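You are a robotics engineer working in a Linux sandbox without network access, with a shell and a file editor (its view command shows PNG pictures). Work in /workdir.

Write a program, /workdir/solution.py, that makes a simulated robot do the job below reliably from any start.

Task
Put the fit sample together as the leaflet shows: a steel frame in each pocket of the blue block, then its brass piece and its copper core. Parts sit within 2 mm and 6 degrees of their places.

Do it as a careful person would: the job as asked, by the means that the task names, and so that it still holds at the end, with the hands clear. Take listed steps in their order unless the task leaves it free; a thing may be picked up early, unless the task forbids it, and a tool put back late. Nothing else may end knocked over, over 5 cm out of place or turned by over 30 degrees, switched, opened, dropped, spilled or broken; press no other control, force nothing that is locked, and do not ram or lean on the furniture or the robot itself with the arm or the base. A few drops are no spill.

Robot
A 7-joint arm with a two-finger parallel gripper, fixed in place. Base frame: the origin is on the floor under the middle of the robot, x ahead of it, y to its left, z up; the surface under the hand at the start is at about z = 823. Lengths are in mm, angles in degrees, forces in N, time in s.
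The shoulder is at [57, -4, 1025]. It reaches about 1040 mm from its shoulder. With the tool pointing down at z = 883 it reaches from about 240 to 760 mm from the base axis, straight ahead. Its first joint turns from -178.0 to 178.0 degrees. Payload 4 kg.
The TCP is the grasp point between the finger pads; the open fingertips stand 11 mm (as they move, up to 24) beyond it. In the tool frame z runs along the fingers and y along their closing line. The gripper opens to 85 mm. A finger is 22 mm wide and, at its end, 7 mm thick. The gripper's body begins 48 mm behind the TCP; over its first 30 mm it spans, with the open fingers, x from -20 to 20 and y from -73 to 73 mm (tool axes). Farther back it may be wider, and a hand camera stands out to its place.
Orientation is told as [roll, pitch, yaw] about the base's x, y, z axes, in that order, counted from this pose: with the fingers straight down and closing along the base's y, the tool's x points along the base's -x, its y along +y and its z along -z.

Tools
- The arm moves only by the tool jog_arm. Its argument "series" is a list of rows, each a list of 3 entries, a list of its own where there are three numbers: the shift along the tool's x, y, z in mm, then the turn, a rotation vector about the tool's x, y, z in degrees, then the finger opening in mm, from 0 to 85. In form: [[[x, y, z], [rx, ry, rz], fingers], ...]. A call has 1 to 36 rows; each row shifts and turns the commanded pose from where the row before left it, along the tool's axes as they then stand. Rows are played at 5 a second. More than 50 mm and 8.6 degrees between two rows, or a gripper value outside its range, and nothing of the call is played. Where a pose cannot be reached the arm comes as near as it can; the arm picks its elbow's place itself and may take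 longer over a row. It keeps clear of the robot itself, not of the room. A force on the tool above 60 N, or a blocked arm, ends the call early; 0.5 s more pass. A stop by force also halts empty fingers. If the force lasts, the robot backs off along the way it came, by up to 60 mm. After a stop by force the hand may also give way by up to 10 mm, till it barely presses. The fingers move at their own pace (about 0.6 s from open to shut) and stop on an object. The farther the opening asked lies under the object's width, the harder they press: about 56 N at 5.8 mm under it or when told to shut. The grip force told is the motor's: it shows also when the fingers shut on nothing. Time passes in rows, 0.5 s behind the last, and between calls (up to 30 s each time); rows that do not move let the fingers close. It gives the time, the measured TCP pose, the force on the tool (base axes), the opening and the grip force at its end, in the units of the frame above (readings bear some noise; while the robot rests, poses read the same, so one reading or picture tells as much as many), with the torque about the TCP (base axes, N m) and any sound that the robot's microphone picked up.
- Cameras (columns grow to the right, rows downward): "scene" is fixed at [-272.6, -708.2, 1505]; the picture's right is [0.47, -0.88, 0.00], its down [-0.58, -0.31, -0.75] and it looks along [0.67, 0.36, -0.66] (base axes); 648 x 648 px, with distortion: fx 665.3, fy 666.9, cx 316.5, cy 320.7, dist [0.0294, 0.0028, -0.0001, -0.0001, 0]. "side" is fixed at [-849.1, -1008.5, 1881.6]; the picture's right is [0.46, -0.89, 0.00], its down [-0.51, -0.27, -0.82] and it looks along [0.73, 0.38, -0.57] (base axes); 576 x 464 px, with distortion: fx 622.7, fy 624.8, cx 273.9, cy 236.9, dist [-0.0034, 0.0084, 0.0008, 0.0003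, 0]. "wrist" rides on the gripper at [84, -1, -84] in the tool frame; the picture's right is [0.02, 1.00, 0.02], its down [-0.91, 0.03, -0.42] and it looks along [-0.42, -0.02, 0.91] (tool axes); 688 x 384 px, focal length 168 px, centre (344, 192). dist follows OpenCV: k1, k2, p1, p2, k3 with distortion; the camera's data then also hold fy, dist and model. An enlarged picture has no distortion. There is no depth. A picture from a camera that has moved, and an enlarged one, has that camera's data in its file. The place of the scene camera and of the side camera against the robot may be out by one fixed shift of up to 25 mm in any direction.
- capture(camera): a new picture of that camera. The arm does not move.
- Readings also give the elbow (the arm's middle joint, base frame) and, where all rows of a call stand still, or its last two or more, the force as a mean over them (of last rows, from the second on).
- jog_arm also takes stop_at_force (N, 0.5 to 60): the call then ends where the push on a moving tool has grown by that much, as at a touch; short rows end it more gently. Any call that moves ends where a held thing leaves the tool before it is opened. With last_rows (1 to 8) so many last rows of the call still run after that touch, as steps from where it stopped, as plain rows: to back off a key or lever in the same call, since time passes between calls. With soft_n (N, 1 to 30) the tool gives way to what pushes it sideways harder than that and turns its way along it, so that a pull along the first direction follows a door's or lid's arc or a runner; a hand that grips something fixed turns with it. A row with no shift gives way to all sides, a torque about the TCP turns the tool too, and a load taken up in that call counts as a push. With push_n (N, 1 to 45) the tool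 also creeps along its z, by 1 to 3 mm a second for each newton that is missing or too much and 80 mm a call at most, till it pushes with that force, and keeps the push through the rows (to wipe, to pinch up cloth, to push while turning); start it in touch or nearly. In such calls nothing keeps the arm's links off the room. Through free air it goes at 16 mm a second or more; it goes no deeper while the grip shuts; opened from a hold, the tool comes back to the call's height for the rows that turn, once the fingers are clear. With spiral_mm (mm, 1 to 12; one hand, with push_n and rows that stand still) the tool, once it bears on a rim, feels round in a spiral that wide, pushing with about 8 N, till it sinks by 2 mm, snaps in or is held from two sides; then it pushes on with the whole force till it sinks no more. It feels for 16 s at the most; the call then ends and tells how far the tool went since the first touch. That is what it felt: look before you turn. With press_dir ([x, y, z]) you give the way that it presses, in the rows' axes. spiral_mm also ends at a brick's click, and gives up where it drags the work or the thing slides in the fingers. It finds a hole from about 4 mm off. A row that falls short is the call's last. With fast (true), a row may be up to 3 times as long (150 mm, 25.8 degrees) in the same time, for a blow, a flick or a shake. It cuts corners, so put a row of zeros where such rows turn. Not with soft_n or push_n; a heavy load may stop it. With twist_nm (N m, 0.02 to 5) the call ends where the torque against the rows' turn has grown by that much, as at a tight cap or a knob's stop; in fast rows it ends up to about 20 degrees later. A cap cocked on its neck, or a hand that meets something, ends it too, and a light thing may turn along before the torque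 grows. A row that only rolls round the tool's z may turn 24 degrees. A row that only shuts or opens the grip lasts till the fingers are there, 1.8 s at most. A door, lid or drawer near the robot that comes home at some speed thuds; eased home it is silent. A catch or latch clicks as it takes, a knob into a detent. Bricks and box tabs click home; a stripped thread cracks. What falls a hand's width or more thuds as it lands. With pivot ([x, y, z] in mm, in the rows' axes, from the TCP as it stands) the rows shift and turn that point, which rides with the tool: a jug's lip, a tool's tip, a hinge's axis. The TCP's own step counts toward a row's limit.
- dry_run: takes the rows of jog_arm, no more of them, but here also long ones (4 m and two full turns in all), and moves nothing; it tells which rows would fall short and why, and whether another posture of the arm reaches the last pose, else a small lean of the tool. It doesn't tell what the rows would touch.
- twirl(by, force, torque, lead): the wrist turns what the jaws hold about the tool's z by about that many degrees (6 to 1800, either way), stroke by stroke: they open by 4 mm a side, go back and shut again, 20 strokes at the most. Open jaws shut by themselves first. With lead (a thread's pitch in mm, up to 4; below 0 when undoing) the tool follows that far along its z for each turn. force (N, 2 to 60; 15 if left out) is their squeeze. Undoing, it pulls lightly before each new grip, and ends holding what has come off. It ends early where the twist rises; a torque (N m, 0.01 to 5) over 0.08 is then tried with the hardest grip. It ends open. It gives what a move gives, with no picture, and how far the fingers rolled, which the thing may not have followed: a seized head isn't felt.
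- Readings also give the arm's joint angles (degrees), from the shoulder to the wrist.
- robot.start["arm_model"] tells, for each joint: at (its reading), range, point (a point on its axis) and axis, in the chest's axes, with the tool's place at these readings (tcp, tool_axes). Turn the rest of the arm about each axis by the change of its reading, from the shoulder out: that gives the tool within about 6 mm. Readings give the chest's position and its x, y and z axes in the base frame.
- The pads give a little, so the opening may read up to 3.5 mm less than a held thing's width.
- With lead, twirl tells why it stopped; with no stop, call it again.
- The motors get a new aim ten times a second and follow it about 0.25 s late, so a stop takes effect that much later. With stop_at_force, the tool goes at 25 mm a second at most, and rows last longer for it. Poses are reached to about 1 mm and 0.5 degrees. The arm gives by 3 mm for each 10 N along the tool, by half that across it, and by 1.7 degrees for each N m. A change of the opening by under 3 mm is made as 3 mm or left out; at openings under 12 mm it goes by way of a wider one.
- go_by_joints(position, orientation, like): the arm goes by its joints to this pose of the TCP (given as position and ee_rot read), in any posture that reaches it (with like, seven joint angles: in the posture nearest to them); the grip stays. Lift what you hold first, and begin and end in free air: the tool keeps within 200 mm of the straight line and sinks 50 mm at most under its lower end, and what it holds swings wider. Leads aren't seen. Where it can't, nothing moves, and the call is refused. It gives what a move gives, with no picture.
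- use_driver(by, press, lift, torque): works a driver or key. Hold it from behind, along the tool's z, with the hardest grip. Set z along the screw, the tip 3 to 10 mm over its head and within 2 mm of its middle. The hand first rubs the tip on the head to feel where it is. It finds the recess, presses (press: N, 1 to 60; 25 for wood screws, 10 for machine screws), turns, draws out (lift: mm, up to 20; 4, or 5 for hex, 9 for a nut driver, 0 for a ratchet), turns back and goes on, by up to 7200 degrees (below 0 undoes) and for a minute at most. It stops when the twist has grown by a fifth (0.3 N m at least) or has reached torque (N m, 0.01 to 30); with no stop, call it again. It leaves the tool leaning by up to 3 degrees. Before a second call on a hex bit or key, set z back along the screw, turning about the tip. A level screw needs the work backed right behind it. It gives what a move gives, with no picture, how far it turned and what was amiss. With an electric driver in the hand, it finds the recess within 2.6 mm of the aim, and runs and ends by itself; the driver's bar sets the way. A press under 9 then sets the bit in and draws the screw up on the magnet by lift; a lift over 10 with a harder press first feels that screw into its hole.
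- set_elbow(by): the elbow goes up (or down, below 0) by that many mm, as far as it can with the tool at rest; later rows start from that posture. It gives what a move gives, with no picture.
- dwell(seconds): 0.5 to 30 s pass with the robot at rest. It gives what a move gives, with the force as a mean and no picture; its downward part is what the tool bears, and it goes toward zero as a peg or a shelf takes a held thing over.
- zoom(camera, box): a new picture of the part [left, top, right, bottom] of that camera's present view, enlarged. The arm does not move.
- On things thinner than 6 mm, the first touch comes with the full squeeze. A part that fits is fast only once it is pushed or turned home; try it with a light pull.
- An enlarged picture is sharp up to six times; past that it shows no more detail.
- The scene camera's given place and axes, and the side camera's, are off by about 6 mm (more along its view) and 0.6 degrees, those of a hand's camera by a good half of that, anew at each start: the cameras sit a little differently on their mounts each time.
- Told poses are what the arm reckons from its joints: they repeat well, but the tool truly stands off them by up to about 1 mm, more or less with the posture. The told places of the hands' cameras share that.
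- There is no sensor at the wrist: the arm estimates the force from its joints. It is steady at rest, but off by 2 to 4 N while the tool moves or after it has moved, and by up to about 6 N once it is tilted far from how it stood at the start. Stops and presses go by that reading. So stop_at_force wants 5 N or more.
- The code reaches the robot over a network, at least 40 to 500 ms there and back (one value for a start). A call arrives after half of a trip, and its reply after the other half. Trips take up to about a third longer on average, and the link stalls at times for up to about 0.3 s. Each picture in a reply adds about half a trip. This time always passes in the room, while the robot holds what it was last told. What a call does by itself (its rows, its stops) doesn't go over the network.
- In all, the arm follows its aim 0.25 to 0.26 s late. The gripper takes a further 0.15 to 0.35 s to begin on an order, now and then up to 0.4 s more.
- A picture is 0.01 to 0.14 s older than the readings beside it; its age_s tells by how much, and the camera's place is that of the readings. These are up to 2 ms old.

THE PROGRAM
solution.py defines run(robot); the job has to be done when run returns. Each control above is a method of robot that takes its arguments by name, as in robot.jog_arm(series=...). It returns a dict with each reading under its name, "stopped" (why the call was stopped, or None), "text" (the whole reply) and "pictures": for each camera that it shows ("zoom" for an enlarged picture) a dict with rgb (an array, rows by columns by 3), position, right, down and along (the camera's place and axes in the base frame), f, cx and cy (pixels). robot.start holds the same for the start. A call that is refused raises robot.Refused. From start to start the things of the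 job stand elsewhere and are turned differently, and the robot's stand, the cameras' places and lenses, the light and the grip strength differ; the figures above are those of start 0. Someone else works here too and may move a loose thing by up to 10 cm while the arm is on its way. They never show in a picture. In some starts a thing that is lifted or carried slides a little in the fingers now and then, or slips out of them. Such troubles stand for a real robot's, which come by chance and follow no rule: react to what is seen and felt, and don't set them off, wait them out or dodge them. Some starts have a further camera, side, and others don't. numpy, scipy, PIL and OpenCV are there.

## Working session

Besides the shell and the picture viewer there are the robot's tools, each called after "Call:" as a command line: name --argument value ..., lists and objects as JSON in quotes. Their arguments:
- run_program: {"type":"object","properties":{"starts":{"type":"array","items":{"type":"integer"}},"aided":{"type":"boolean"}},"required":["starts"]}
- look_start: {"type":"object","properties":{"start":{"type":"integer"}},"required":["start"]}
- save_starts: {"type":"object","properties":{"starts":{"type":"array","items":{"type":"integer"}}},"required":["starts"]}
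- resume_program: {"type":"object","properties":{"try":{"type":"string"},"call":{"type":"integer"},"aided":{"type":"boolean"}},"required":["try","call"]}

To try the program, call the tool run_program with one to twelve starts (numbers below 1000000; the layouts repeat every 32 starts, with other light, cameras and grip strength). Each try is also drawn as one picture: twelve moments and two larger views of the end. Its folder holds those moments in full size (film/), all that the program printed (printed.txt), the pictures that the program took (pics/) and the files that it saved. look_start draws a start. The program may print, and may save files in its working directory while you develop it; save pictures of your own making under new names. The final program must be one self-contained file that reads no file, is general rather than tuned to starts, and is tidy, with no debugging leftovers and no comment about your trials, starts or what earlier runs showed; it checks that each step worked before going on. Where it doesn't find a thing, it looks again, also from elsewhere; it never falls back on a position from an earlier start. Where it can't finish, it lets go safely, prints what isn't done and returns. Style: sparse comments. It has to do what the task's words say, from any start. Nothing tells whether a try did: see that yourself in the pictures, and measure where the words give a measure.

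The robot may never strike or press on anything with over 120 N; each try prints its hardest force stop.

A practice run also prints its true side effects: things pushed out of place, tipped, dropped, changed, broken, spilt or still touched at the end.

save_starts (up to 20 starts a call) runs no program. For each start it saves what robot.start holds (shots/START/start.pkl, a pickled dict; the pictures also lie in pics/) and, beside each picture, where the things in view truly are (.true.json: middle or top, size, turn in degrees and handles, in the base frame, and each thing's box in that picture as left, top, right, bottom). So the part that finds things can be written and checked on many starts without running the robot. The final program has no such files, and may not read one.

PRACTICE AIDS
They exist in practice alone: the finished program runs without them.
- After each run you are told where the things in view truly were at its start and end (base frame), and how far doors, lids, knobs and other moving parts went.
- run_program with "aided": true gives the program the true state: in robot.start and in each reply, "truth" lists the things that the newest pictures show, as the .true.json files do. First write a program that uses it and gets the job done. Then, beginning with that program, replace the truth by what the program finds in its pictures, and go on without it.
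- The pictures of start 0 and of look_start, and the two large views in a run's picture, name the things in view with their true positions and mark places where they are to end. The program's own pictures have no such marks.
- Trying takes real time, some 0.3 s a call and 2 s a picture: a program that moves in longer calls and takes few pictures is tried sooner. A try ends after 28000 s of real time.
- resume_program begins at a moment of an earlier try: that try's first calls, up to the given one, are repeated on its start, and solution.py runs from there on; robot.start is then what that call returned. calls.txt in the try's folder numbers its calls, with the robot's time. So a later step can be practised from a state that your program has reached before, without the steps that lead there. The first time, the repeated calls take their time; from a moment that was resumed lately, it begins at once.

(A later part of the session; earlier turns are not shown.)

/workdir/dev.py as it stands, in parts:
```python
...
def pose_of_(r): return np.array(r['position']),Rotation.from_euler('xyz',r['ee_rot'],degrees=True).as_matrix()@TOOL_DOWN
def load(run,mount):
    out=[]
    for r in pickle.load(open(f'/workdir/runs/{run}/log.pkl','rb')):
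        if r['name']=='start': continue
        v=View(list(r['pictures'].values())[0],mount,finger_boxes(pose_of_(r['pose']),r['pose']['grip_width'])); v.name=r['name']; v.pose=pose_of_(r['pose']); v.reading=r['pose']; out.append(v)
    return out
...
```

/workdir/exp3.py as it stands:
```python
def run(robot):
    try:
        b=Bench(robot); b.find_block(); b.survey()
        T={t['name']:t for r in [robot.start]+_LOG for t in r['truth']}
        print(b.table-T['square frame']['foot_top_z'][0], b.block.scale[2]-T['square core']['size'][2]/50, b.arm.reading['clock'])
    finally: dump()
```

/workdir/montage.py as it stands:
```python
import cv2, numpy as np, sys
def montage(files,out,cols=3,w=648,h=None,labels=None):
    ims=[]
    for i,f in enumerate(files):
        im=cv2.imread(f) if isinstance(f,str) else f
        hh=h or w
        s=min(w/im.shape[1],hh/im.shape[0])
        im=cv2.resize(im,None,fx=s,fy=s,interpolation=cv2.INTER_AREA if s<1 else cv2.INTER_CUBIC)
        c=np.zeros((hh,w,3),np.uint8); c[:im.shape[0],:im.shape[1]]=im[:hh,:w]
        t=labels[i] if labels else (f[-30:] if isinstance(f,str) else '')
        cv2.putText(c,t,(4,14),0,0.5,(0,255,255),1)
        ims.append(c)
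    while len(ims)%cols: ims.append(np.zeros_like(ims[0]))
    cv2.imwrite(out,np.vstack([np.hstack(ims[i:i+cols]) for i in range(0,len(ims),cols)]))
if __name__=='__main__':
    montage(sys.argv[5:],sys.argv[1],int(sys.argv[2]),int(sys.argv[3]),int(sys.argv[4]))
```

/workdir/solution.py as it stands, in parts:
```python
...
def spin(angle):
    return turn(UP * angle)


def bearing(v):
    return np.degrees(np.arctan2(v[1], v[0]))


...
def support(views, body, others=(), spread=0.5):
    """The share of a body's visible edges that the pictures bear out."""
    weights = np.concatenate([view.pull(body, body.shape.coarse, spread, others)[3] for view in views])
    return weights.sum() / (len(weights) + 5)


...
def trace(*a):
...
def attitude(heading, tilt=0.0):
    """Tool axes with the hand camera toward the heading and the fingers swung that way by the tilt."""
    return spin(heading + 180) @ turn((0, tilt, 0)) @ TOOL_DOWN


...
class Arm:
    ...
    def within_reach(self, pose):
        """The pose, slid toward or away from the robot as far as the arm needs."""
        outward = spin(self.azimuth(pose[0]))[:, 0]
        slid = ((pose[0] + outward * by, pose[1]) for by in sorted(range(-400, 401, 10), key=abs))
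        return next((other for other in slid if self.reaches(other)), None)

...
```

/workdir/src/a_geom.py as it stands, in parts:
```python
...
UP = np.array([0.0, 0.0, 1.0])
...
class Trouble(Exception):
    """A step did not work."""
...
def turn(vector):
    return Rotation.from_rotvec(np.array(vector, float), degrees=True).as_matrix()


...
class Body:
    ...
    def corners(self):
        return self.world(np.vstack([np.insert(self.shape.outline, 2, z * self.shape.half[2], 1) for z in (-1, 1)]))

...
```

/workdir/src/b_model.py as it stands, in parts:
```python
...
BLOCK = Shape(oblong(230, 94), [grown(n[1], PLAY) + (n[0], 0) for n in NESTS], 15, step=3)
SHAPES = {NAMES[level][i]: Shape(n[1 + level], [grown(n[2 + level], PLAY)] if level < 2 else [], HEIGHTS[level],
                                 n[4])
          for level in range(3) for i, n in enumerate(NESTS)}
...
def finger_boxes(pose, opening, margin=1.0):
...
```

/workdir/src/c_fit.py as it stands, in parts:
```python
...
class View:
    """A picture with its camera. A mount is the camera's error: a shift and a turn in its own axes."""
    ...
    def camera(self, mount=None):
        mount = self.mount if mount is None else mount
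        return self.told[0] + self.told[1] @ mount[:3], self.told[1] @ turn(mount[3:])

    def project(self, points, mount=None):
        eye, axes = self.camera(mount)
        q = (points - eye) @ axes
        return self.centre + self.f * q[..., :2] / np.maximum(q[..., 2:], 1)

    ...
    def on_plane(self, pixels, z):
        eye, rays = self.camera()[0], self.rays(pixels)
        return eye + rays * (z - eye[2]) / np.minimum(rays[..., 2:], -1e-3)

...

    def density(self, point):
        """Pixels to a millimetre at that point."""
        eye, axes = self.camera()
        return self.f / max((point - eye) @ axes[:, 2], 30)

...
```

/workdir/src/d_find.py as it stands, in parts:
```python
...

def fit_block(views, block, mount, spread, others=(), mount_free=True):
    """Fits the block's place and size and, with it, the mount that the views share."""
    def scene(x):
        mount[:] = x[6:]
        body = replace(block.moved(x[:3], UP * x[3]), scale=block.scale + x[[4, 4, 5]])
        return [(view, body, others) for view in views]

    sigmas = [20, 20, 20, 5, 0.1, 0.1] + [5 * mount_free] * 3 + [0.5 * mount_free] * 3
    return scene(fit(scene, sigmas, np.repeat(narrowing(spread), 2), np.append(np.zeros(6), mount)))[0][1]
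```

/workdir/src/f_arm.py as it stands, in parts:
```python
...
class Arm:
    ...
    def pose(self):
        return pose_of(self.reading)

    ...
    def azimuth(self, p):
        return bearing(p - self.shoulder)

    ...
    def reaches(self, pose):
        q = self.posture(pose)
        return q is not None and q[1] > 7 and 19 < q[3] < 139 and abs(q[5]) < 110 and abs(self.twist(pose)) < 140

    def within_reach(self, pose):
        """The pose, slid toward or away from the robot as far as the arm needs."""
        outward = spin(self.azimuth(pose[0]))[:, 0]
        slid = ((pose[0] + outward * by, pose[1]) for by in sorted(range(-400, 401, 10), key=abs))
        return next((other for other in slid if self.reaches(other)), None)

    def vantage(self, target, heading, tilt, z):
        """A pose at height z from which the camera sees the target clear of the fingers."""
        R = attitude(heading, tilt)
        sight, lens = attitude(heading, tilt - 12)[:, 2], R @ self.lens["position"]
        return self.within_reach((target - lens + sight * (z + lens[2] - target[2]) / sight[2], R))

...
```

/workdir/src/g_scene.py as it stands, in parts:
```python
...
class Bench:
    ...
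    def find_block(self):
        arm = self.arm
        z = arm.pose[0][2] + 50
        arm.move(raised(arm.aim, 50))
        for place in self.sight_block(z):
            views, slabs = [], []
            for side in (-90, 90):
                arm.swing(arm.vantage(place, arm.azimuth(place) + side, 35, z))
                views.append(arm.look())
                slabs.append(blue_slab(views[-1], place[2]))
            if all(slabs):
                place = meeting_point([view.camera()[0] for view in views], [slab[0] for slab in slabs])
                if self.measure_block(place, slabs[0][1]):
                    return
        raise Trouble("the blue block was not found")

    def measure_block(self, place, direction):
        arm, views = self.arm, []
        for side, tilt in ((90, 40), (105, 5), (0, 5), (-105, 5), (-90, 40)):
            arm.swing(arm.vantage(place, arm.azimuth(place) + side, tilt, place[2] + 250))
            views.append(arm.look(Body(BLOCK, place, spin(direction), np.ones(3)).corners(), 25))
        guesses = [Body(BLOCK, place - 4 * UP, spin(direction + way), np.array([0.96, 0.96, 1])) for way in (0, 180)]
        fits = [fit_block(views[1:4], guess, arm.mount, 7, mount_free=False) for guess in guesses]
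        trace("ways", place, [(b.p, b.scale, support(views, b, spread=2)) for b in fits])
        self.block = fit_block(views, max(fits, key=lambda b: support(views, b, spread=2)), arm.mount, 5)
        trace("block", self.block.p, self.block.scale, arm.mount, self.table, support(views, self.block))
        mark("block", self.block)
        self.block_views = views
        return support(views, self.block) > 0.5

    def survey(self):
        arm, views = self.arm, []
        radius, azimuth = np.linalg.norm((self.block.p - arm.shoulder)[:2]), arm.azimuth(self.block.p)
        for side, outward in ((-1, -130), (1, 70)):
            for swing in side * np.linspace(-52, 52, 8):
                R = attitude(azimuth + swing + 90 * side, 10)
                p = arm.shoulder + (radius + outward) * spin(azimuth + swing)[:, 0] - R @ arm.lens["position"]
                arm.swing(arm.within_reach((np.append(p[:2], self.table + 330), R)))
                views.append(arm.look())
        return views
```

```bash
cd /workdir && grep -v ^picture runs/011_start0/trace.txt | cut -c1-220 && cat >> dev.py <<'E'
def loadrun(run):
    L=pickle.load(open(f'/workdir/runs/{run}/log.pkl','rb')); M=pickle.load(open(f'/workdir/runs/{run}/marks.pkl','rb'))
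    mount=L[-1]['mount'].copy(); V=[]; T={}
    for r in L:
        v=View(r['pictures']['zoom'],mount,finger_boxes(pose_of_(r['pose']),r['pose']['grip_width'])); v.pose=pose_of_(r['pose']); v.reading=r['pose']; v.truth={t['name']:t for t in r.get('truth',[])}; V.append(v)
        for n,t in v.truth.items(): T.setdefault(n,t)
    S=dict(SHAPES,block=BLOCK)
    M=[(i,tag,[Body(S[n],p,R,sc) for n,p,R,sc in bs]) for i,tag,bs in M]
    return V,M,T
E
cat > t2.py <<'E'
from dev import *
V,M,T=loadrun(sys.argv[1])
montage([v.rgb[...,::-1] for v in V],'my/sv1.png',4,470,262,labels=[str(i) for i in range(len(V))])
E
python t2.py 011_start22
```

```text
jog 2 {} [ 457.8   51.6 1138.3] [-0.7  0.3  0.3] 0.17 t1.0 F[0.0, 0.7, -0.3] T[-0.13, -0.24, -0.06] w85.1 g0.1 q[-34, 21, -62, 75, 18, 95, 155]  
slab 0.61 (array([ 405.41, -388.12,  813.3 ]), 41.3698616027832)
swing [ 407.69 -173.19 1138.3 ] [0.01 0.59 0.3 ] 0.39 t15.9 F[-1.3, 0.7, 0.9] T[0.06, -0.49, 0.06] w85.1 g0.0 q[-6, 24, 1, 70, 27, 110, -127]  
slab 0.43 (array([ 372.04, -419.08,  813.3 ]), 41.157127380371094)
swing [ 193.14 -367.36 1138.3 ] [-0.04  0.26  0.1 ] 0.27 t29.7 F[-0.2, -1.4, 2.5] T[0.24, 0.09, -0.04] w85.1 g0.0 q[-90, 24, 0, 69, -27, 110, 128]  
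slab 0.48 (array([ 383.45, -410.15,  813.3 ]), 40.653934478759766)
swing [ 186.73 -446.72 1087.55] [-0.13 -0.28 -0.45] 0.26 t31.2 F[0.0, -1.0, 1.6] T[0.24, 0.09, -0.16] w85.1 g0.0 q[-93, 38, 0, 58, -31, 110, 127]  
swing [ 353.8  -434.6  1087.55] [-0.1   0.3   0.25] 0.28 t33.6 F[-0.5, 0.2, 0.2] T[-0.19, -0.24, -0.12] w85.1 g0.1 q[-59, 32, 0, 56, -4, 94, 111]  
swing [ 351.64 -380.48 1087.55] [ 0.16 -0.02  0.15] 0.14 t40.1 F[-0.8, 0.4, 1.7] T[0.14, -0.34, 0.03] w85.1 g0.1 q[-50, 19, 3, 76, -1, 80, 2]  
swing [ 404.47 -392.4  1087.55] [-0.07 -0.4  -0.15] 0.01 t46.6 F[-0.5, 0.4, 0.6] T[0.0, -0.31, -0.05] w85.1 g0.1 q[-46, 31, 1, 57, 4, 94, -111]  
swing [ 458.17 -234.43 1087.55] [ 0.13  0.33 -0.05] 0.22 t49.2 F[-2.1, 1.7, 0.6] T[0.02, -0.57, 0.4] w85.1 g0.1 q[-10, 37, 3, 59, 30, 109, -126]  
ways [ 373.48 -406.71  837.55] [(array([ 371.76, -404.01,  858.6 ]), array([0.95, 0.95, 1.  ]), 0.5442315462977382), (array([ 371.94, -403.75,  860.69]), array([0.95, 0.95, 1.  ]), 0.6460208445714782)]
block [ 371.9  -403.47  841.6 ] [1.   1.   1.08] [ 0.57 -1.58  0.55  0.18 -0.14 -0.  ] 823.70 0.76
swing [ 439.11   65.66 1153.7 ] [-0.71  0.44  0.4 ] 0.27 t52.8 F[0.0, -0.2, 1.0] T[0.31, -0.31, 0.15] w85.1 g0.0 q[17, 11, 0, 75, 10, 97, -107]  
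swing [ 443.28  -33.69 1153.7 ] [-0.18  0.09 -0.1 ] 0.21 t54.6 F[-0.7, 0.2, 0.4] T[0.15, -0.38, -0.16] w85.1 g0.1 q[3, 11, 1, 75, 9, 97, -106]  
swing [ 421.84 -130.79 1153.7 ] [ 0.36 -0.71  0.  ] 0.20 t56.2 F[0.0, 1.2, -0.1] T[0.06, -0.21, -0.06] w85.1 g0.1 q[-12, 12, 1, 74, 9, 97, -106]  
swing [ 376.21 -219.14 1153.7 ] [-0.31 -0.66 -0.5 ] 0.23 t57.8 F[0.0, 0.6, 0.3] T[-0.01, -0.17, -0.03] w85.1 g0.0 q[-27, 12, 0, 75, 9, 97, -106]  
swing [ 309.46 -292.84 1153.7 ] [-0.36 -0.36  0.1 ] 0.22 t59.4 F[0.2, 0.7, 0.5] T[-0.07, -0.08, 0.12] w85.1 g0.0 q[-42, 12, 1, 74, 9, 97, -106]  
swing [ 226.03 -346.97 1153.7 ] [-0.33  0.37  0.6 ] 0.29 t61.1 F[-1.2, 0.2, -0.4] T[0.28, -0.38, -0.08] w85.1 g0.0 q[-55, 11, 3, 74, 9, 97, -106]  
swing [ 131.53 -377.89 1153.7 ] [-0.43 -0.31  0.  ] 0.26 t62.8 F[-0.9, 1.4, 0.4] T[-0.08, -0.35, 0.11] w85.1 g0.0 q[-73, 12, -1, 74, 10, 97, -107]  
swing [  32.25 -383.54 1153.7 ] [-0.45  0.04  0.2 ] 0.39 t64.2 F[-0.1, 0.1, -0.4] T[0.23, -0.26, 0.03] w85.1 g0.1 q[-84, 12, 4, 74, 9, 97, -106]  
swing [-131.21 -499.67 1153.7 ] [ 0.41  0.07 -0.1 ] 0.22 t75.5 F[0.2, 0.8, 1.2] T[0.1, -0.28, -0.09] w85.1 g0.1 q[-117, 35, 0, 38, -10, 108, 99]  
swing [   3.31 -532.05 1153.7 ] [ 0.29 -0.45 -0.2 ] 0.06 t77.2 F[-0.2, 0.3, 0.9] T[0.13, -0.13, 0.02] w85.1 g0.1 q[-102, 35, 0, 38, -10, 109, 99]  
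swing [ 141.63 -528.85 1153.7 ] [ 0.57 -0.15  0.  ] 0.32 t78.8 F[0.3, 0.9, 0.9] T[0.07, -0.03, -0.1] w85.1 g0.0 q[-87, 35, 0, 38, -10, 108, 99]  
swing [ 274.51 -490.29 1153.7 ] [ 0.29  0.19 -0.2 ] 0.11 t80.5 F[-0.4, 0.5, 1.2] T[0.07, -0.2, -0.07] w85.1 g0.0 q[-72, 35, 0, 38, -10, 108, 99]  
swing [ 393.06 -418.94 1153.7 ] [0.54 0.24 0.2 ] 0.17 t82.3 F[-1.3, -0.6, 0.9] T[0.16, -0.28, 0.03] w85.1 g0.1 q[-58, 35, -1, 38, -10, 109, 99]  
swing [ 489.36 -319.59 1153.7 ] [0.04 0.19 0.2 ] 0.31 t84.0 F[-0.3, -0.2, 0.6] T[0.05, -0.28, 0.0] w85.1 g0.0 q[-43, 36, -1, 38, -10, 109, 99]  
swing [ 556.96 -198.86 1153.7 ] [0.34 0.36 0.1 ] 0.25 t85.8 F[-0.5, 0.0, -0.2] T[0.07, -0.36, -0.02] w85.1 g0.0 q[-28, 35, -1, 38, -10, 108, 99]  
swing [ 591.34  -64.84 1153.7 ] [-0.04  0.34  0.  ] 0.19 t87.5 F[-0.6, -0.6, 0.2] T[0.09, -0.38, -0.21] w85.1 g0.0 q[-13, 35, -1, 38, -10, 108, 99]  
```

View /workdir/my/sv1.png

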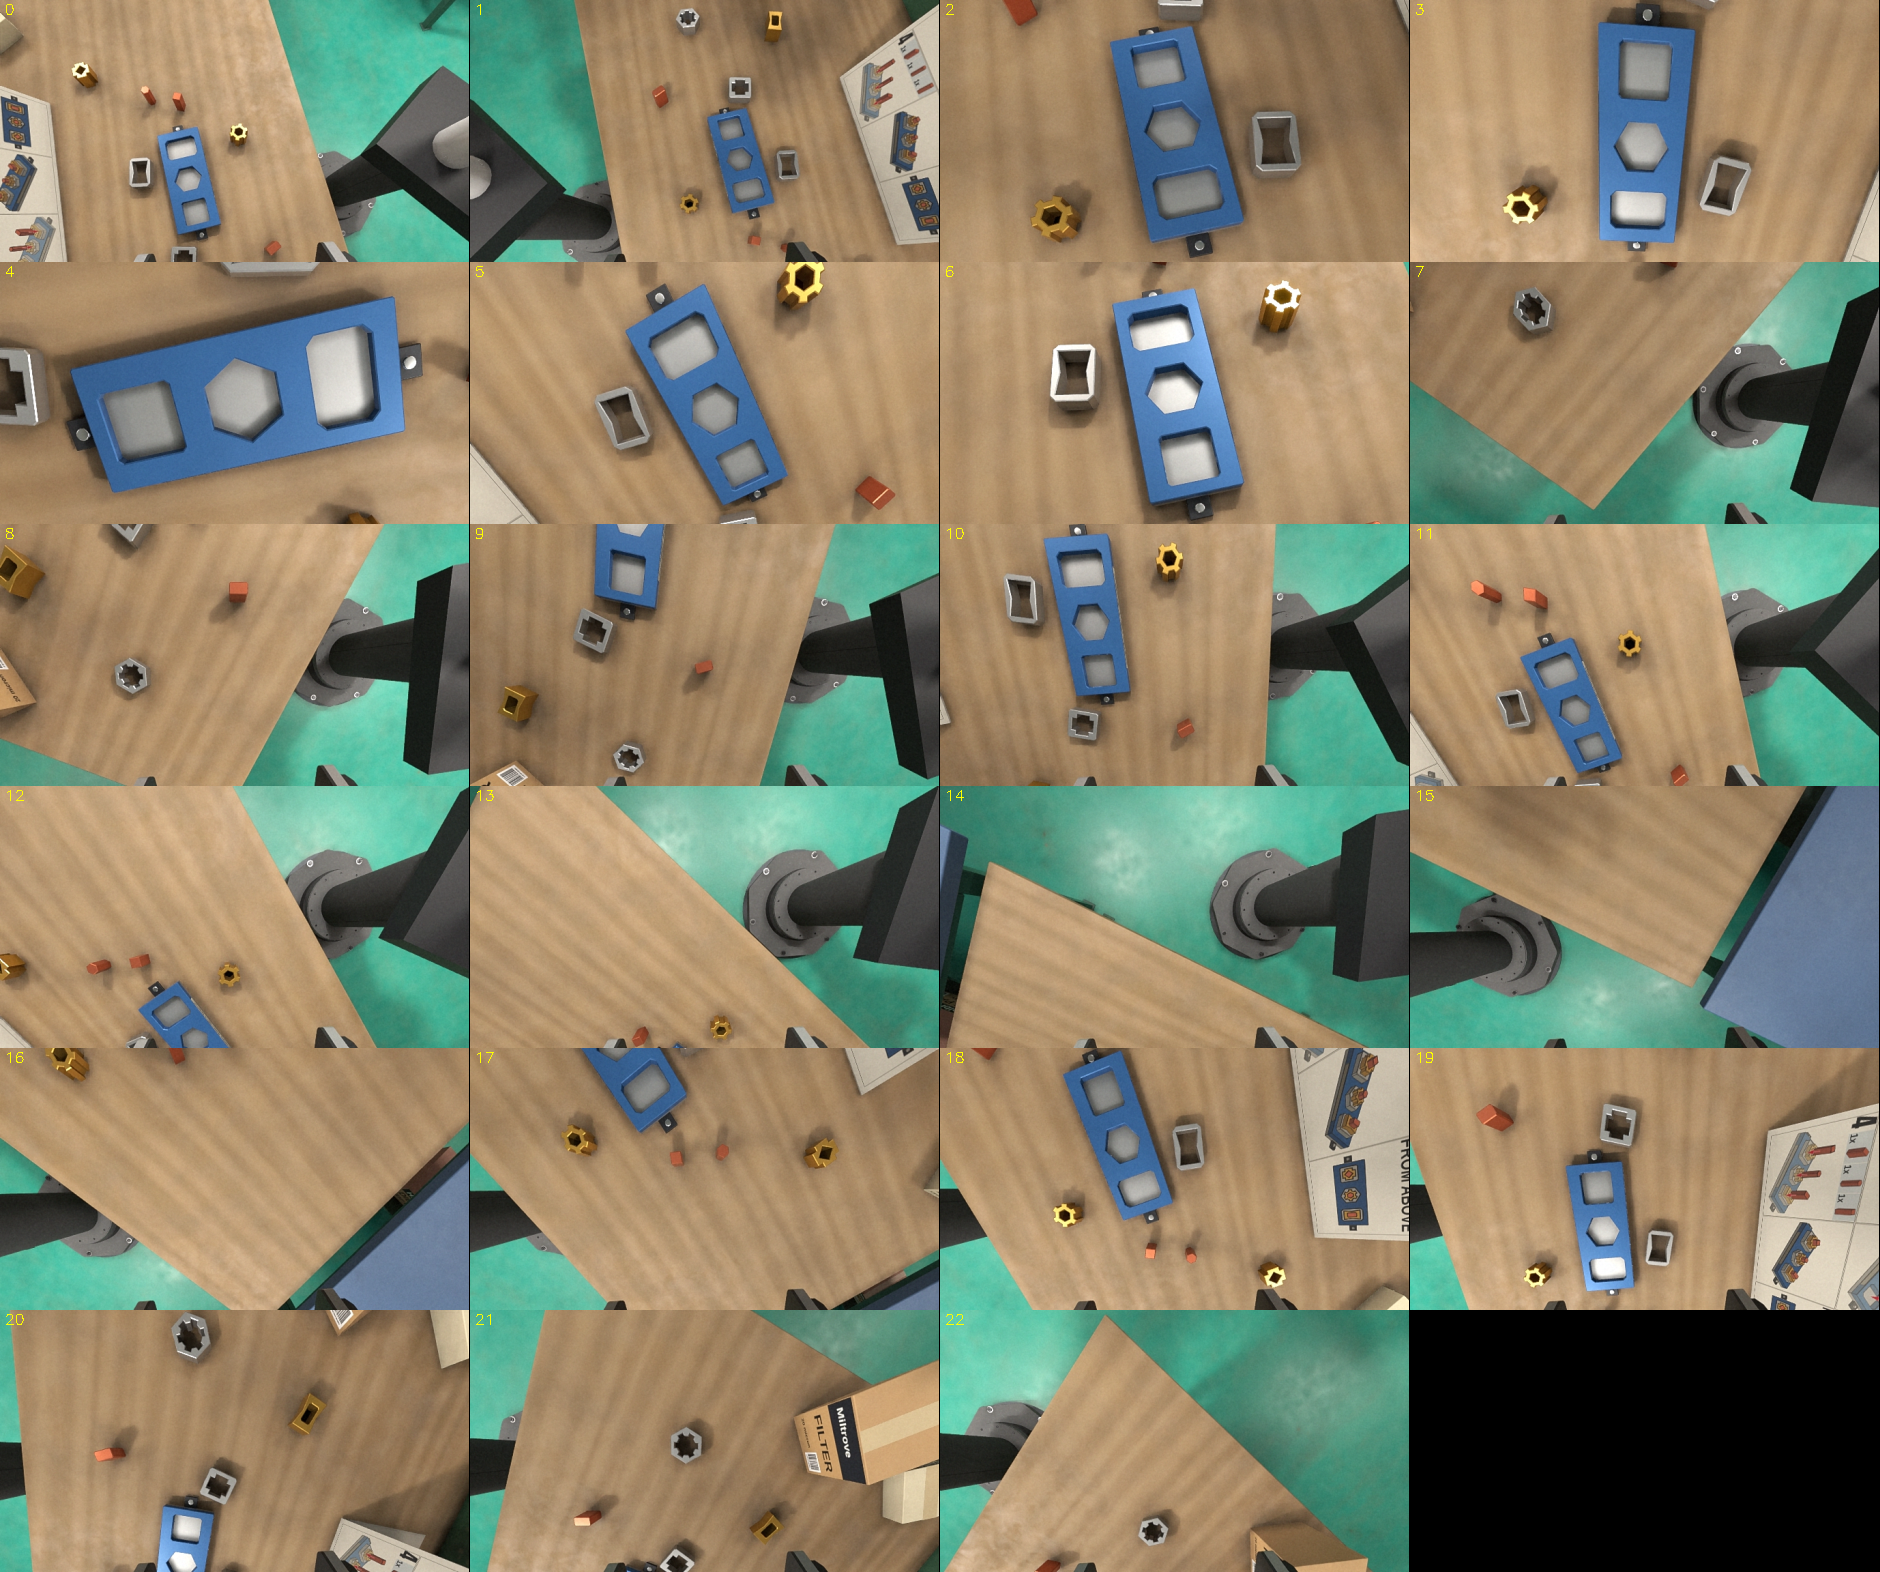

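```bash
cd /workdir && python - <<'E'
s=open('src/g_scene.py').read()
a=s.index('        guesses = ['); b=s.index('        trace("block"')
s=s[:a]+'''        fits = []
        for way in (0, 180):
            arm.mount[:] = 0
            guess = Body(BLOCK, place, spin(direction + way), np.array([0.96, 0.96, 1]))
            block = fit_block(views, guess, arm.mount, 7)
            fits.append((support(views, block), block, arm.mount.copy()))
        trace("ways", place, [(f[0], f[1].p, f[1].scale) for f in fits])
        _, self.block, arm.mount[:] = max(fits, key=lambda entry: entry[0])
'''+s[b:]
a=s.index('        for side, outward in'); b=s.index('                arm.swing(arm.within_reach((np.append(p[:2], self.table + 330)')
s=s[:a]+'''        for way, outward, tilt in ((1, -140, 12), (-1, 50, 28)):
            for swing in way * np.linspace(-1, 1, 9) * bearing((radius, 500)):
                R = attitude(azimuth + swing, tilt)
                p = arm.shoulder + (radius + outward) * spin(azimuth + swing)[:, 0] - R @ arm.lens["position"]
'''+s[b:]
s=s.replace("for side in (-90, 90):","for side in (-60, 60):")
open('src/g_scene.py','w').write(s)
s=open('src/d_find.py').read()
s=s.replace(", mount_free=True","").replace("sigmas = [20, 20, 20, 5, 0.1, 0.1] + [5 * mount_free] * 3 + [0.5 * mount_free] * 3","sigmas = [20, 20, 20, 5, 0.1, 0.1, 5, 5, 5, 0.5, 0.5, 0.5]")
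open('src/d_find.py','w').write(s)
E
cat src/*.py exp3.py > solution.py
```

```text
(no output)
```

Call:
run_program --starts '[0,1,2,3,5,7,9,12,18,22,23,28]' --aided true

```text
start 0: the program ran to its end; ended at 82 s after 51 calls; force stops 0; side effects: none; picture: runs/012_start0/film.png
truly, at the start (base frame, mm): square frame middle [463.0, -451.0, 838.0], turned 135.0 degrees; cross piece middle [298.0, -672.0, 844.0], turned 43.0 degrees; square core middle [622.0, -147.0, 851.0], turned 44.0 degrees; hexagon frame middle [163.0, -481.0, 838.0], turned 143.0 degrees; splined piece middle [499.0, -286.0, 844.0], turned -52.0 degrees; hexagon core middle [259.0, -575.0, 851.0], turned 160.0 degrees; oblong frame middle [358.0, -303.0, 838.0], turned -136.0 degrees; waisted piece middle [32.0, -520.0, 844.0], turned -153.0 degrees; oblong core middle [453.0, -515.0, 851.0], turned -97.0 degrees; filter carton middle [448.0, -105.0, 902.0], turned -143.0 degrees
truly, at the end (base frame, mm): square frame middle [463.0, -451.0, 838.0], turned 135.0 degrees; cross piece middle [298.0, -672.0, 844.0], turned 43.0 degrees; square core middle [622.0, -147.0, 851.0], turned 44.0 degrees; hexagon frame middle [163.0, -481.0, 838.0], turned 143.0 degrees; splined piece middle [499.0, -286.0, 844.0], turned -52.0 degrees; hexagon core middle [259.0, -575.0, 851.0], turned 160.0 degrees; oblong frame middle [358.0, -303.0, 838.0], turned -136.0 degrees; waisted piece middle [32.0, -520.0, 844.0], turned -153.0 degrees; oblong core middle [453.0, -515.0, 851.0], turned -97.0 degrees
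0.9042029079439544 -0.036901135348750946 81.6

start 1: the program ran to its end; ended at 82 s after 51 calls; force stops 0; side effects: none; picture: runs/012_start1/film.png
truly, at the start (base frame, mm): square frame middle [297.0, -256.0, 725.0], turned 138.0 degrees; cross piece middle [596.0, -314.0, 730.0], turned 118.0 degrees; square core middle [377.0, -549.0, 736.0], turned 25.0 degrees; hexagon frame middle [523.0, -334.0, 725.0], turned -34.0 degrees; splined piece middle [390.0, -466.0, 730.0], turned 167.0 degrees; hexagon core middle [181.0, -562.0, 736.0], turned 96.0 degrees; oblong frame middle [-8.0, -640.0, 725.0], turned -26.0 degrees; waisted piece middle [163.0, -409.0, 730.0], turned 52.0 degrees; oblong core middle [158.0, -480.0, 736.0], turned 97.0 degrees
truly, at the end (base frame, mm): square frame middle [297.0, -256.0, 725.0], turned 138.0 degrees; cross piece middle [596.0, -314.0, 730.0], turned 118.0 degrees; square core middle [377.0, -549.0, 736.0], turned 25.0 degrees; hexagon frame middle [523.0, -334.0, 725.0], turned -34.0 degrees; splined piece middle [390.0, -466.0, 730.0], turned 167.0 degrees; hexagon core middle [181.0, -562.0, 736.0], turned 96.0 degrees; oblong frame middle [-8.0, -640.0, 725.0], turned -26.0 degrees; waisted piece middle [163.0, -409.0, 730.0], turned 52.0 degrees; oblong core middle [158.0, -480.0, 736.0], turned 97.0 degrees
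0.3539166406226286 0.005069655710184695 81.6

start 2: the program ran to its end; ended at 97 s after 51 calls; force stops 0; side effects: none; picture: runs/012_start2/film.png
truly, at the start (base frame, mm): square frame middle [556.0, -352.0, 627.0], turned -148.0 degrees; cross piece middle [390.0, -585.0, 632.0], turned -139.0 degrees; square core middle [359.0, -512.0, 637.0], turned 32.0 degrees; hexagon frame middle [514.0, -159.0, 627.0], turned 16.0 degrees; splined piece middle [124.0, -424.0, 632.0], turned -74.0 degrees; hexagon core middle [600.0, -62.0, 637.0], turned -27.0 degrees; oblong frame middle [273.0, -252.0, 627.0], turned 142.0 degrees; waisted piece middle [478.0, -377.0, 632.0], turned -70.0 degrees; oblong core middle [536.0, -260.0, 637.0], turned 168.0 degrees; filter carton middle [486.0, 96.0, 688.0], turned -81.0 degrees; way oil bottle middle [388.0, -55.0, 708.0], turned 106.0 degrees
truly, at the end (base frame, mm): square frame middle [556.0, -352.0, 627.0], turned -148.0 degrees; cross piece middle [390.0, -585.0, 632.0], turned -139.0 degrees; square core middle [359.0, -512.0, 637.0], turned 32.0 degrees; hexagon frame middle [514.0, -159.0, 627.0], turned 16.0 degrees; splined piece middle [124.0, -424.0, 632.0], turned -74.0 degrees; hexagon core middle [600.0, -62.0, 637.0], turned -27.0 degrees; oblong frame middle [273.0, -252.0, 627.0], turned 142.0 degrees; waisted piece middle [478.0, -377.0, 632.0], turned -70.0 degrees; oblong core middle [536.0, -260.0, 637.0], turned 168.0 degrees; large round billet middle [218.0, -622.0, 683.0], turned 162.0 degrees
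-1.8901012050197323 0.0201788647939517 96.2

start 3: the program ran to its end; ended at 73 s after 51 calls; force stops 0; side effects: none; picture: runs/012_start3/film.png
truly, at the start (base frame, mm): square frame middle [294.0, -568.0, 646.0], turned 4.0 degrees; cross piece middle [495.0, -472.0, 651.0], turned 145.0 degrees; square core middle [625.0, -225.0, 657.0], turned -171.0 degrees; hexagon frame middle [566.0, -436.0, 646.0], turned 161.0 degrees; splined piece middle [628.0, -330.0, 651.0], turned 67.0 degrees; hexagon core middle [323.0, -347.0, 657.0], turned -46.0 degrees; oblong frame middle [371.0, -542.0, 646.0], turned -146.0 degrees; waisted piece middle [492.0, -549.0, 651.0], turned -100.0 degrees; oblong core middle [366.0, -333.0, 657.0], turned 105.0 degrees; large round billet middle [201.0, -430.0, 700.0], turned -157.0 degrees
truly, at the end (base frame, mm): square frame middle [294.0, -568.0, 646.0], turned 4.0 degrees; cross piece middle [495.0, -472.0, 651.0], turned 145.0 degrees; square core middle [625.0, -225.0, 657.0], turned -171.0 degrees; hexagon frame middle [566.0, -436.0, 646.0], turned 161.0 degrees; splined piece middle [628.0, -330.0, 651.0], turned 67.0 degrees; hexagon core middle [323.0, -347.0, 657.0], turned -46.0 degrees; oblong frame middle [371.0, -542.0, 646.0], turned -146.0 degrees; waisted piece middle [492.0, -549.0, 651.0], turned -100.0 degrees; oblong core middle [366.0, -333.0, 657.0], turned 105.0 degrees; large round billet middle [201.0, -430.0, 700.0], turned -157.0 degrees
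-0.8682306966527449 0.03311185728293309 72.8

start 5: the program ran to its end; ended at 72 s after 51 calls; force stops 0; side effects: none; picture: runs/012_start5/film.png
truly, at the start (base frame, mm): square frame middle [256.0, -419.0, 784.0], turned -144.0 degrees; cross piece middle [452.0, -187.0, 790.0], turned 41.0 degrees; square core middle [482.0, -344.0, 796.0], turned 103.0 degrees; hexagon frame middle [362.0, -490.0, 784.0], turned 19.0 degrees; splined piece middle [216.0, -612.0, 790.0], turned 139.0 degrees; hexagon core middle [396.0, -443.0, 796.0], turned 14.0 degrees; oblong frame middle [574.0, -230.0, 784.0], turned -24.0 degrees; waisted piece middle [477.0, -413.0, 790.0], turned -145.0 degrees; oblong core middle [200.0, -387.0, 796.0], turned -139.0 degrees; skimmings cup middle [26.0, -378.0, 817.0], turned -34.0 degrees
truly, at the end (base frame, mm): square frame middle [256.0, -419.0, 784.0], turned -144.0 degrees; cross piece middle [452.0, -187.0, 790.0], turned 41.0 degrees; square core middle [482.0, -344.0, 796.0], turned 103.0 degrees; hexagon frame middle [362.0, -490.0, 784.0], turned 19.0 degrees; splined piece middle [216.0, -612.0, 790.0], turned 139.0 degrees; hexagon core middle [396.0, -443.0, 796.0], turned 14.0 degrees; oblong frame middle [574.0, -230.0, 784.0], turned -24.0 degrees; waisted piece middle [477.0, -413.0, 790.0], turned -145.0 degrees; oblong core middle [200.0, -387.0, 796.0], turned -139.0 degrees; skimmings cup middle [26.0, -378.0, 817.0], turned -34.0 degrees
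0.6116727096372188 -0.013737022402575683 71.7

start 7: the program ran to its end; ended at 88 s after 51 calls; force stops 0; side effects: none; picture: runs/012_start7/film.png
truly, at the start (base frame, mm): square frame middle [402.0, -601.0, 759.0], turned -118.0 degrees; cross piece middle [536.0, -308.0, 765.0], turned 101.0 degrees; square core middle [505.0, -556.0, 771.0], turned 175.0 degrees; hexagon frame middle [342.0, -683.0, 759.0], turned 35.0 degrees; splined piece middle [479.0, -415.0, 765.0], turned -27.0 degrees; hexagon core middle [168.0, -514.0, 771.0], turned -9.0 degrees; oblong frame middle [377.0, -248.0, 759.0], turned -109.0 degrees; waisted piece middle [544.0, -221.0, 765.0], turned -59.0 degrees; oblong core middle [543.0, -161.0, 771.0], turned 30.0 degrees
truly, at the end (base frame, mm): square frame middle [402.0, -601.0, 759.0], turned -118.0 degrees; cross piece middle [536.0, -308.0, 765.0], turned 101.0 degrees; square core middle [505.0, -556.0, 771.0], turned 175.0 degrees; hexagon frame middle [342.0, -683.0, 759.0], turned 35.0 degrees; splined piece middle [479.0, -415.0, 765.0], turned -27.0 degrees; hexagon core middle [168.0, -514.0, 771.0], turned -9.0 degrees; oblong frame middle [377.0, -248.0, 759.0], turned -109.0 degrees; waisted piece middle [544.0, -221.0, 765.0], turned -59.0 degrees; oblong core middle [543.0, -161.0, 771.0], turned 30.0 degrees
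-0.34414008193436985 -0.033390070128752836 86.8

start 9: the program ran to its end; ended at 79 s after 51 calls; force stops 0; side effects: none; picture: runs/012_start9/film.png
truly, at the start (base frame, mm): square frame middle [411.0, -691.0, 689.0], turned 168.0 degrees; cross piece middle [488.0, -508.0, 695.0], turned 145.0 degrees; square core middle [665.0, -413.0, 700.0], turned 1.0 degrees; hexagon frame middle [606.0, -213.0, 689.0], turned -104.0 degrees; splined piece middle [410.0, -308.0, 695.0], turned -115.0 degrees; hexagon core middle [395.0, -455.0, 700.0], turned -54.0 degrees; oblong frame middle [497.0, -230.0, 689.0], turned -65.0 degrees; waisted piece middle [333.0, -428.0, 695.0], turned -131.0 degrees; oblong core middle [421.0, -591.0, 700.0], turned 8.0 degrees
truly, at the end (base frame, mm): square frame middle [411.0, -691.0, 689.0], turned 168.0 degrees; cross piece middle [488.0, -508.0, 695.0], turned 145.0 degrees; square core middle [665.0, -413.0, 700.0], turned 1.0 degrees; hexagon frame middle [606.0, -213.0, 689.0], turned -104.0 degrees; splined piece middle [410.0, -308.0, 695.0], turned -115.0 degrees; hexagon core middle [395.0, -455.0, 700.0], turned -54.0 degrees; oblong frame middle [497.0, -230.0, 689.0], turned -65.0 degrees; waisted piece middle [333.0, -428.0, 695.0], turned -131.0 degrees; oblong core middle [421.0, -591.0, 700.0], turned 8.0 degrees
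-0.5432526850438535 0.0222260986741748 78.6

start 12: the program crashed; ended at 17 s after 5 calls; force stops 0; side effects: none; picture: runs/012_start12/film.png
truly, at the start (base frame, mm): square frame middle [256.0, -342.0, 920.0], turned 118.0 degrees; cross piece middle [516.0, -272.0, 927.0], turned -80.0 degrees; square core middle [569.0, -368.0, 934.0], turned 5.0 degrees; hexagon frame middle [66.0, -486.0, 920.0], turned -31.0 degrees; splined piece middle [374.0, -651.0, 927.0], turned -109.0 degrees; hexagon core middle [598.0, -419.0, 934.0], turned -177.0 degrees; oblong frame middle [454.0, -89.0, 920.0], turned 60.0 degrees; waisted piece middle [591.0, -303.0, 927.0], turned 115.0 degrees; oblong core middle [470.0, -474.0, 934.0], turned -72.0 degrees; filter carton middle [709.0, -109.0, 983.0], turned -75.0 degrees
truly, at the end (base frame, mm): square frame middle [256.0, -342.0, 920.0], turned 118.0 degrees; cross piece middle [516.0, -272.0, 927.0], turned -80.0 degrees; square core middle [569.0, -368.0, 934.0], turned 5.0 degrees; hexagon frame middle [66.0, -486.0, 920.0], turned -31.0 degrees; splined piece middle [374.0, -651.0, 927.0], turned -109.0 degrees; hexagon core middle [598.0, -419.0, 934.0], turned -177.0 degrees; oblong frame middle [454.0, -89.0, 920.0], turned 60.0 degrees; waisted piece middle [591.0, -303.0, 927.0], turned 115.0 degrees; oblong core middle [470.0, -474.0, 934.0], turned -72.0 degrees
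Traceback (most recent call last):
  File "solution.py", line 632, in run
    b=Bench(robot); b.find_block(); b.survey()
                    ~~~~~~~~~~~~^^
  File "solution.py", line 596, in find_block
    if self.measure_block(place, slabs[0][1]):
       ~~~~~~~~~~~~~~~~~~^^^^^^^^^^^^^^^^^^^^
  File "solution.py", line 603, in measure_block
    arm.swing(arm.vantage(place, arm.azimuth(place) + side, tilt, place[2] + 250))
    ~~~~~~~~~^^^^^^^^^^^^^^^^^^^^^^^^^^^^^^^^^^^^^^^^^^^^^^^^^^^^^^^^^^^^^^^^^^^^^
  File "solution.py", line 518, in swing
    angles = Rotation.from_matrix(pose[1] @ TOOL_DOWN).as_euler("xyz", True)
                                  ~~~~^^^
TypeError: 'NoneType' object is not subscriptable

start 18: the program ran to its end; ended at 99 s after 51 calls; force stops 0; side effects: none; picture: runs/012_start18/film.png
truly, at the start (base frame, mm): square frame middle [607.0, -409.0, 715.0], turned -125.0 degrees; cross piece middle [495.0, -489.0, 721.0], turned -156.0 degrees; square core middle [437.0, -574.0, 727.0], turned -45.0 degrees; hexagon frame middle [318.0, -612.0, 715.0], turned 93.0 degrees; splined piece middle [549.0, -111.0, 721.0], turned 134.0 degrees; hexagon core middle [384.0, -240.0, 727.0], turned -88.0 degrees; oblong frame middle [232.0, -253.0, 715.0], turned 149.0 degrees; waisted piece middle [360.0, -178.0, 721.0], turned -170.0 degrees; oblong core middle [548.0, 1.0, 727.0], turned 36.0 degrees
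truly, at the end (base frame, mm): square frame middle [607.0, -409.0, 715.0], turned -125.0 degrees; cross piece middle [495.0, -489.0, 721.0], turned -156.0 degrees; square core middle [437.0, -574.0, 727.0], turned -45.0 degrees; hexagon frame middle [318.0, -612.0, 715.0], turned 93.0 degrees; splined piece middle [549.0, -111.0, 721.0], turned 134.0 degrees; hexagon core middle [384.0, -240.0, 727.0], turned -88.0 degrees; oblong frame middle [232.0, -253.0, 715.0], turned 149.0 degrees; waisted piece middle [360.0, -178.0, 721.0], turned -170.0 degrees; oblong core middle [548.0, 1.0, 727.0], turned 36.0 degrees
0.08361221898542226 -0.01935310443512206 98.2

start 22: the program ran to its end; ended at 71 s after 51 calls; force stops 0; side effects: none; picture: runs/012_start22/film.png
truly, at the start (base frame, mm): square frame middle [623.0, -275.0, 696.0], turned 131.0 degrees; cross piece middle [465.0, -760.0, 702.0], turned -121.0 degrees; square core middle [365.0, -535.0, 707.0], turned 75.0 degrees; hexagon frame middle [682.0, -49.0, 696.0], turned 169.0 degrees; splined piece middle [331.0, -376.0, 702.0], turned 91.0 degrees; hexagon core middle [402.0, -600.0, 707.0], turned 149.0 degrees; oblong frame middle [549.0, -483.0, 696.0], turned -45.0 degrees; waisted piece middle [812.0, -226.0, 702.0], turned -53.0 degrees; oblong core middle [476.0, -149.0, 707.0], turned 81.0 degrees
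truly, at the end (base frame, mm): square frame middle [623.0, -275.0, 696.0], turned 131.0 degrees; cross piece middle [465.0, -760.0, 702.0], turned -121.0 degrees; square core middle [365.0, -535.0, 707.0], turned 75.0 degrees; hexagon frame middle [682.0, -49.0, 696.0], turned 169.0 degrees; splined piece middle [331.0, -376.0, 702.0], turned 91.0 degrees; hexagon core middle [402.0, -600.0, 707.0], turned 149.0 degrees; oblong frame middle [549.0, -483.0, 696.0], turned -45.0 degrees; waisted piece middle [812.0, -226.0, 702.0], turned -53.0 degrees; oblong core middle [476.0, -149.0, 707.0], turned 81.0 degrees
-0.6252000864710681 0.0023855455129695446 71.1

start 23: the program ran to its end; ended at 73 s after 51 calls; force stops 0; side effects: none; picture: runs/012_start23/film.png
truly, at the start (base frame, mm): square frame middle [460.0, -564.0, 741.0], turned 57.0 degrees; cross piece middle [547.0, -516.0, 747.0], turned -150.0 degrees; square core middle [-12.0, -683.0, 753.0], turned 172.0 degrees; hexagon frame middle [22.0, -605.0, 741.0], turned -7.0 degrees; splined piece middle [504.0, -285.0, 747.0], turned 159.0 degrees; hexagon core middle [242.0, -640.0, 753.0], turned 46.0 degrees; oblong frame middle [319.0, -674.0, 741.0], turned 48.0 degrees; waisted piece middle [380.0, -499.0, 747.0], turned -69.0 degrees; oblong core middle [263.0, -303.0, 753.0], turned -81.0 degrees
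truly, at the end (base frame, mm): square frame middle [460.0, -564.0, 741.0], turned 57.0 degrees; cross piece middle [547.0, -516.0, 747.0], turned -150.0 degrees; square core middle [-12.0, -683.0, 753.0], turned 172.0 degrees; hexagon frame middle [22.0, -605.0, 741.0], turned -7.0 degrees; splined piece middle [504.0, -285.0, 747.0], turned 159.0 degrees; hexagon core middle [242.0, -640.0, 753.0], turned 46.0 degrees; oblong frame middle [319.0, -674.0, 741.0], turned 48.0 degrees; waisted piece middle [380.0, -499.0, 747.0], turned -69.0 degrees; oblong core middle [263.0, -303.0, 753.0], turned -81.0 degrees
0.8752628215167988 -0.03835807026391658 72.9

start 28: the program ran to its end; ended at 91 s after 51 calls; force stops 0; side effects: none; picture: runs/012_start28/film.png
truly, at the start (base frame, mm): square frame middle [623.0, -641.0, 683.0], turned 9.0 degrees; cross piece middle [698.0, -314.0, 689.0], turned 121.0 degrees; square core middle [611.0, -430.0, 694.0], turned 173.0 degrees; hexagon frame middle [541.0, -722.0, 683.0], turned 51.0 degrees; splined piece middle [519.0, -292.0, 689.0], turned -116.0 degrees; hexagon core middle [372.0, -508.0, 694.0], turned 54.0 degrees; oblong frame middle [463.0, -585.0, 683.0], turned -155.0 degrees; waisted piece middle [584.0, -480.0, 689.0], turned -134.0 degrees; oblong core middle [271.0, -455.0, 694.0], turned 10.0 degrees; large round billet middle [347.0, -308.0, 739.0], turned -80.0 degrees
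truly, at the end (base frame, mm): square frame middle [623.0, -641.0, 683.0], turned 9.0 degrees; cross piece middle [698.0, -314.0, 689.0], turned 121.0 degrees; square core middle [611.0, -430.0, 694.0], turned 173.0 degrees; hexagon frame middle [541.0, -722.0, 683.0], turned 51.0 degrees; splined piece middle [519.0, -292.0, 689.0], turned -116.0 degrees; hexagon core middle [372.0, -508.0, 694.0], turned 54.0 degrees; oblong frame middle [463.0, -585.0, 683.0], turned -155.0 degrees; waisted piece middle [584.0, -480.0, 689.0], turned -134.0 degrees; oblong core middle [271.0, -455.0, 694.0], turned 10.0 degrees
-0.8267551578428538 0.030043502654263476 89.9
```

```bash
cd /workdir && python - <<'E'
s=open('src/f_arm.py').read()
a=s.index('    def within_reach'); b=s.index('    def vantage')
s=s[:a]+'''    def within_reach(self, pose):
        """The pose, slid toward or away from the robot and leant outward as far as the arm needs."""
        outward, across, _ = spin(self.azimuth(pose[0])).T
        changes = sorted(itertools.product(range(-400, 401, 15), range(0, 61, 6)), key=lambda c: abs(c[0]) + 9 * c[1])
        for by, lean in changes:
            other = pose[0] + outward * by, turn(-across * lean) @ pose[1]
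            if self.reaches(other):
                return other
        raise Trouble("a viewpoint is out of reach")

'''+s[b:]
open('src/f_arm.py','w').write(s)
s=open('src/c_fit.py').read()
s=s.replace('''    def density(self''','''    def plan(self, origin, x_step, y_step, size):
        """The picture's tones laid out on a flat grid, and where it has any."""
        eye, axes = self.camera()
        lens = np.array([[self.f, 0, self.centre[0]], [0, self.f, self.centre[1]], [0, 0, 1]])
        warp = lens @ axes.T @ np.stack([x_step, y_step, origin - eye], 1)
        clear = np.ones(self.rgb.shape[:2], np.uint8)
        for finger in self.fingers:
            cv2.fillConvexPoly(clear, cv2.convexHull(self.project(finger.corners()).astype(np.int32)), 0)
        flags = cv2.INTER_LINEAR | cv2.WARP_INVERSE_MAP
        return (cv2.warpPerspective(self.tone, warp, size, flags=flags, borderMode=cv2.BORDER_REPLICATE),
                cv2.erode(cv2.warpPerspective(clear, warp, size, flags=flags), np.ones((5, 5), np.uint8)) > 0)

    def density(self''')
open('src/c_fit.py','w').write(s)
E
cat > t3.py <<'E'
from dev import *
def stereo_points(a,b,table,cell=1.5,size=(720,560),count=176):
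    ea,eb=a.camera()[0],b.camera()[0]; base=np.linalg.norm(eb-ea)
    x=(eb-ea)/base*cell; y=np.cross(UP,x)
    mid=(a.on_plane(a.size/2,table)+b.on_plane(b.size/2,table))/2
    origin=mid-x*size[0]/2-y*size[1]/2
    (ta,ma),(tb,mb)=[v.plan(origin,x,y,size) for v in (a,b)]
    pad=lambda t:np.pad(np.clip((t-3.2)*100,0,255).astype(np.uint8),((0,0),(count,16),(0,0)),'edge')
    sg=cv2.StereoSGBM_create(-8,count,5,P1=150,P2=900,disp12MaxDiff=1,preFilterCap=31,uniquenessRatio=15,speckleWindowSize=30,speckleRange=2,mode=cv2.STEREO_SGBM_MODE_SGBM_3WAY)
    d=sg.compute(pad(ta),pad(tb))[:,count:-16]/16
    ga,gb=[cv2.Sobel(t,-1,1,0)/8 for t in (ta,tb)]
    r,c=np.nonzero((d>1)&ma&(np.linalg.norm(ga,axis=2)>0.03)); d=d[r,c]; cb=np.round(c-d).astype(int)
    ok=(cb>=0)&mb[r,cb]&(np.linalg.norm(ga[r,c]-gb[r,cb],axis=1)<0.7*np.linalg.norm(ga[r,c],axis=1))
    r,c,d=r[ok],c[ok],d[ok]
    g=origin+c[:,None]*x+r[:,None]*y
    return ea+(g-ea)*(base/(base+d*cell))[:,None]
ims=[]
for st in map(int,sys.argv[1:]):
    V,M,T=loadrun(f'012_start{st}'); block=M[0][2][0]; table=block.top-24*block.scale[2]; S=V[7:]
    t0=time.time(); C=6; O=np.array([*(block.p[:2]-750),table]); votes=np.zeros((250,250,56),np.uint8); hit=np.zeros(votes.shape,bool)
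    for a,b in zip(S,S[1:]):
        P=stereo_points(a,b,table); I=((P-O)/C).astype(int); I=I[((I>=0)&(I<votes.shape)).all(1)]
        h=np.zeros(votes.shape,bool); h[tuple(I.T)]=1; hit|=h; votes+=ndimage.maximum_filter(h,3)
    H=((hit&(votes>=2))*np.arange(1,57)*C).max(2); H1=(hit*np.arange(1,57)*C).max(2)
    print(st,time.time()-t0)
    pl=[v.plan(O,[0,2,0],[2,0,0],(750,750)) for v in S]
    mos=np.exp(sum(t*m[...,None] for t,m in pl)/(sum(m*1. for t,m in pl)[...,None]+1e-6))-25
    im=np.clip(mos[...,::-1],0,255).astype('u1').copy()
    up=lambda a:np.kron(a,np.ones((3,3),int))
    im[up(H1>75)>0]=(255,255,255)
    col=cv2.applyColorMap(np.clip(up(H),0,255).astype('u1'),cv2.COLORMAP_JET); im[up(H)>12]=col[up(H)>12]
    for n,t in T.items():
        c=(np.array(t['centre'])-O)/2; cv2.circle(im,(int(c[1]),int(c[0])),int(t['size'][0]/4)+3,(255,0,255),1)
    ims.append(im)
montage(ims,'my/rel.png',3,640,640,labels=sys.argv[1:])
E
python t3.py 0 1 2 3 5 28
```

```text
0 1.849118709564209
1 1.7090277671813965
2 1.6544411182403564
3 1.7917206287384033
5 1.7476439476013184
28 1.8312151432037354
```

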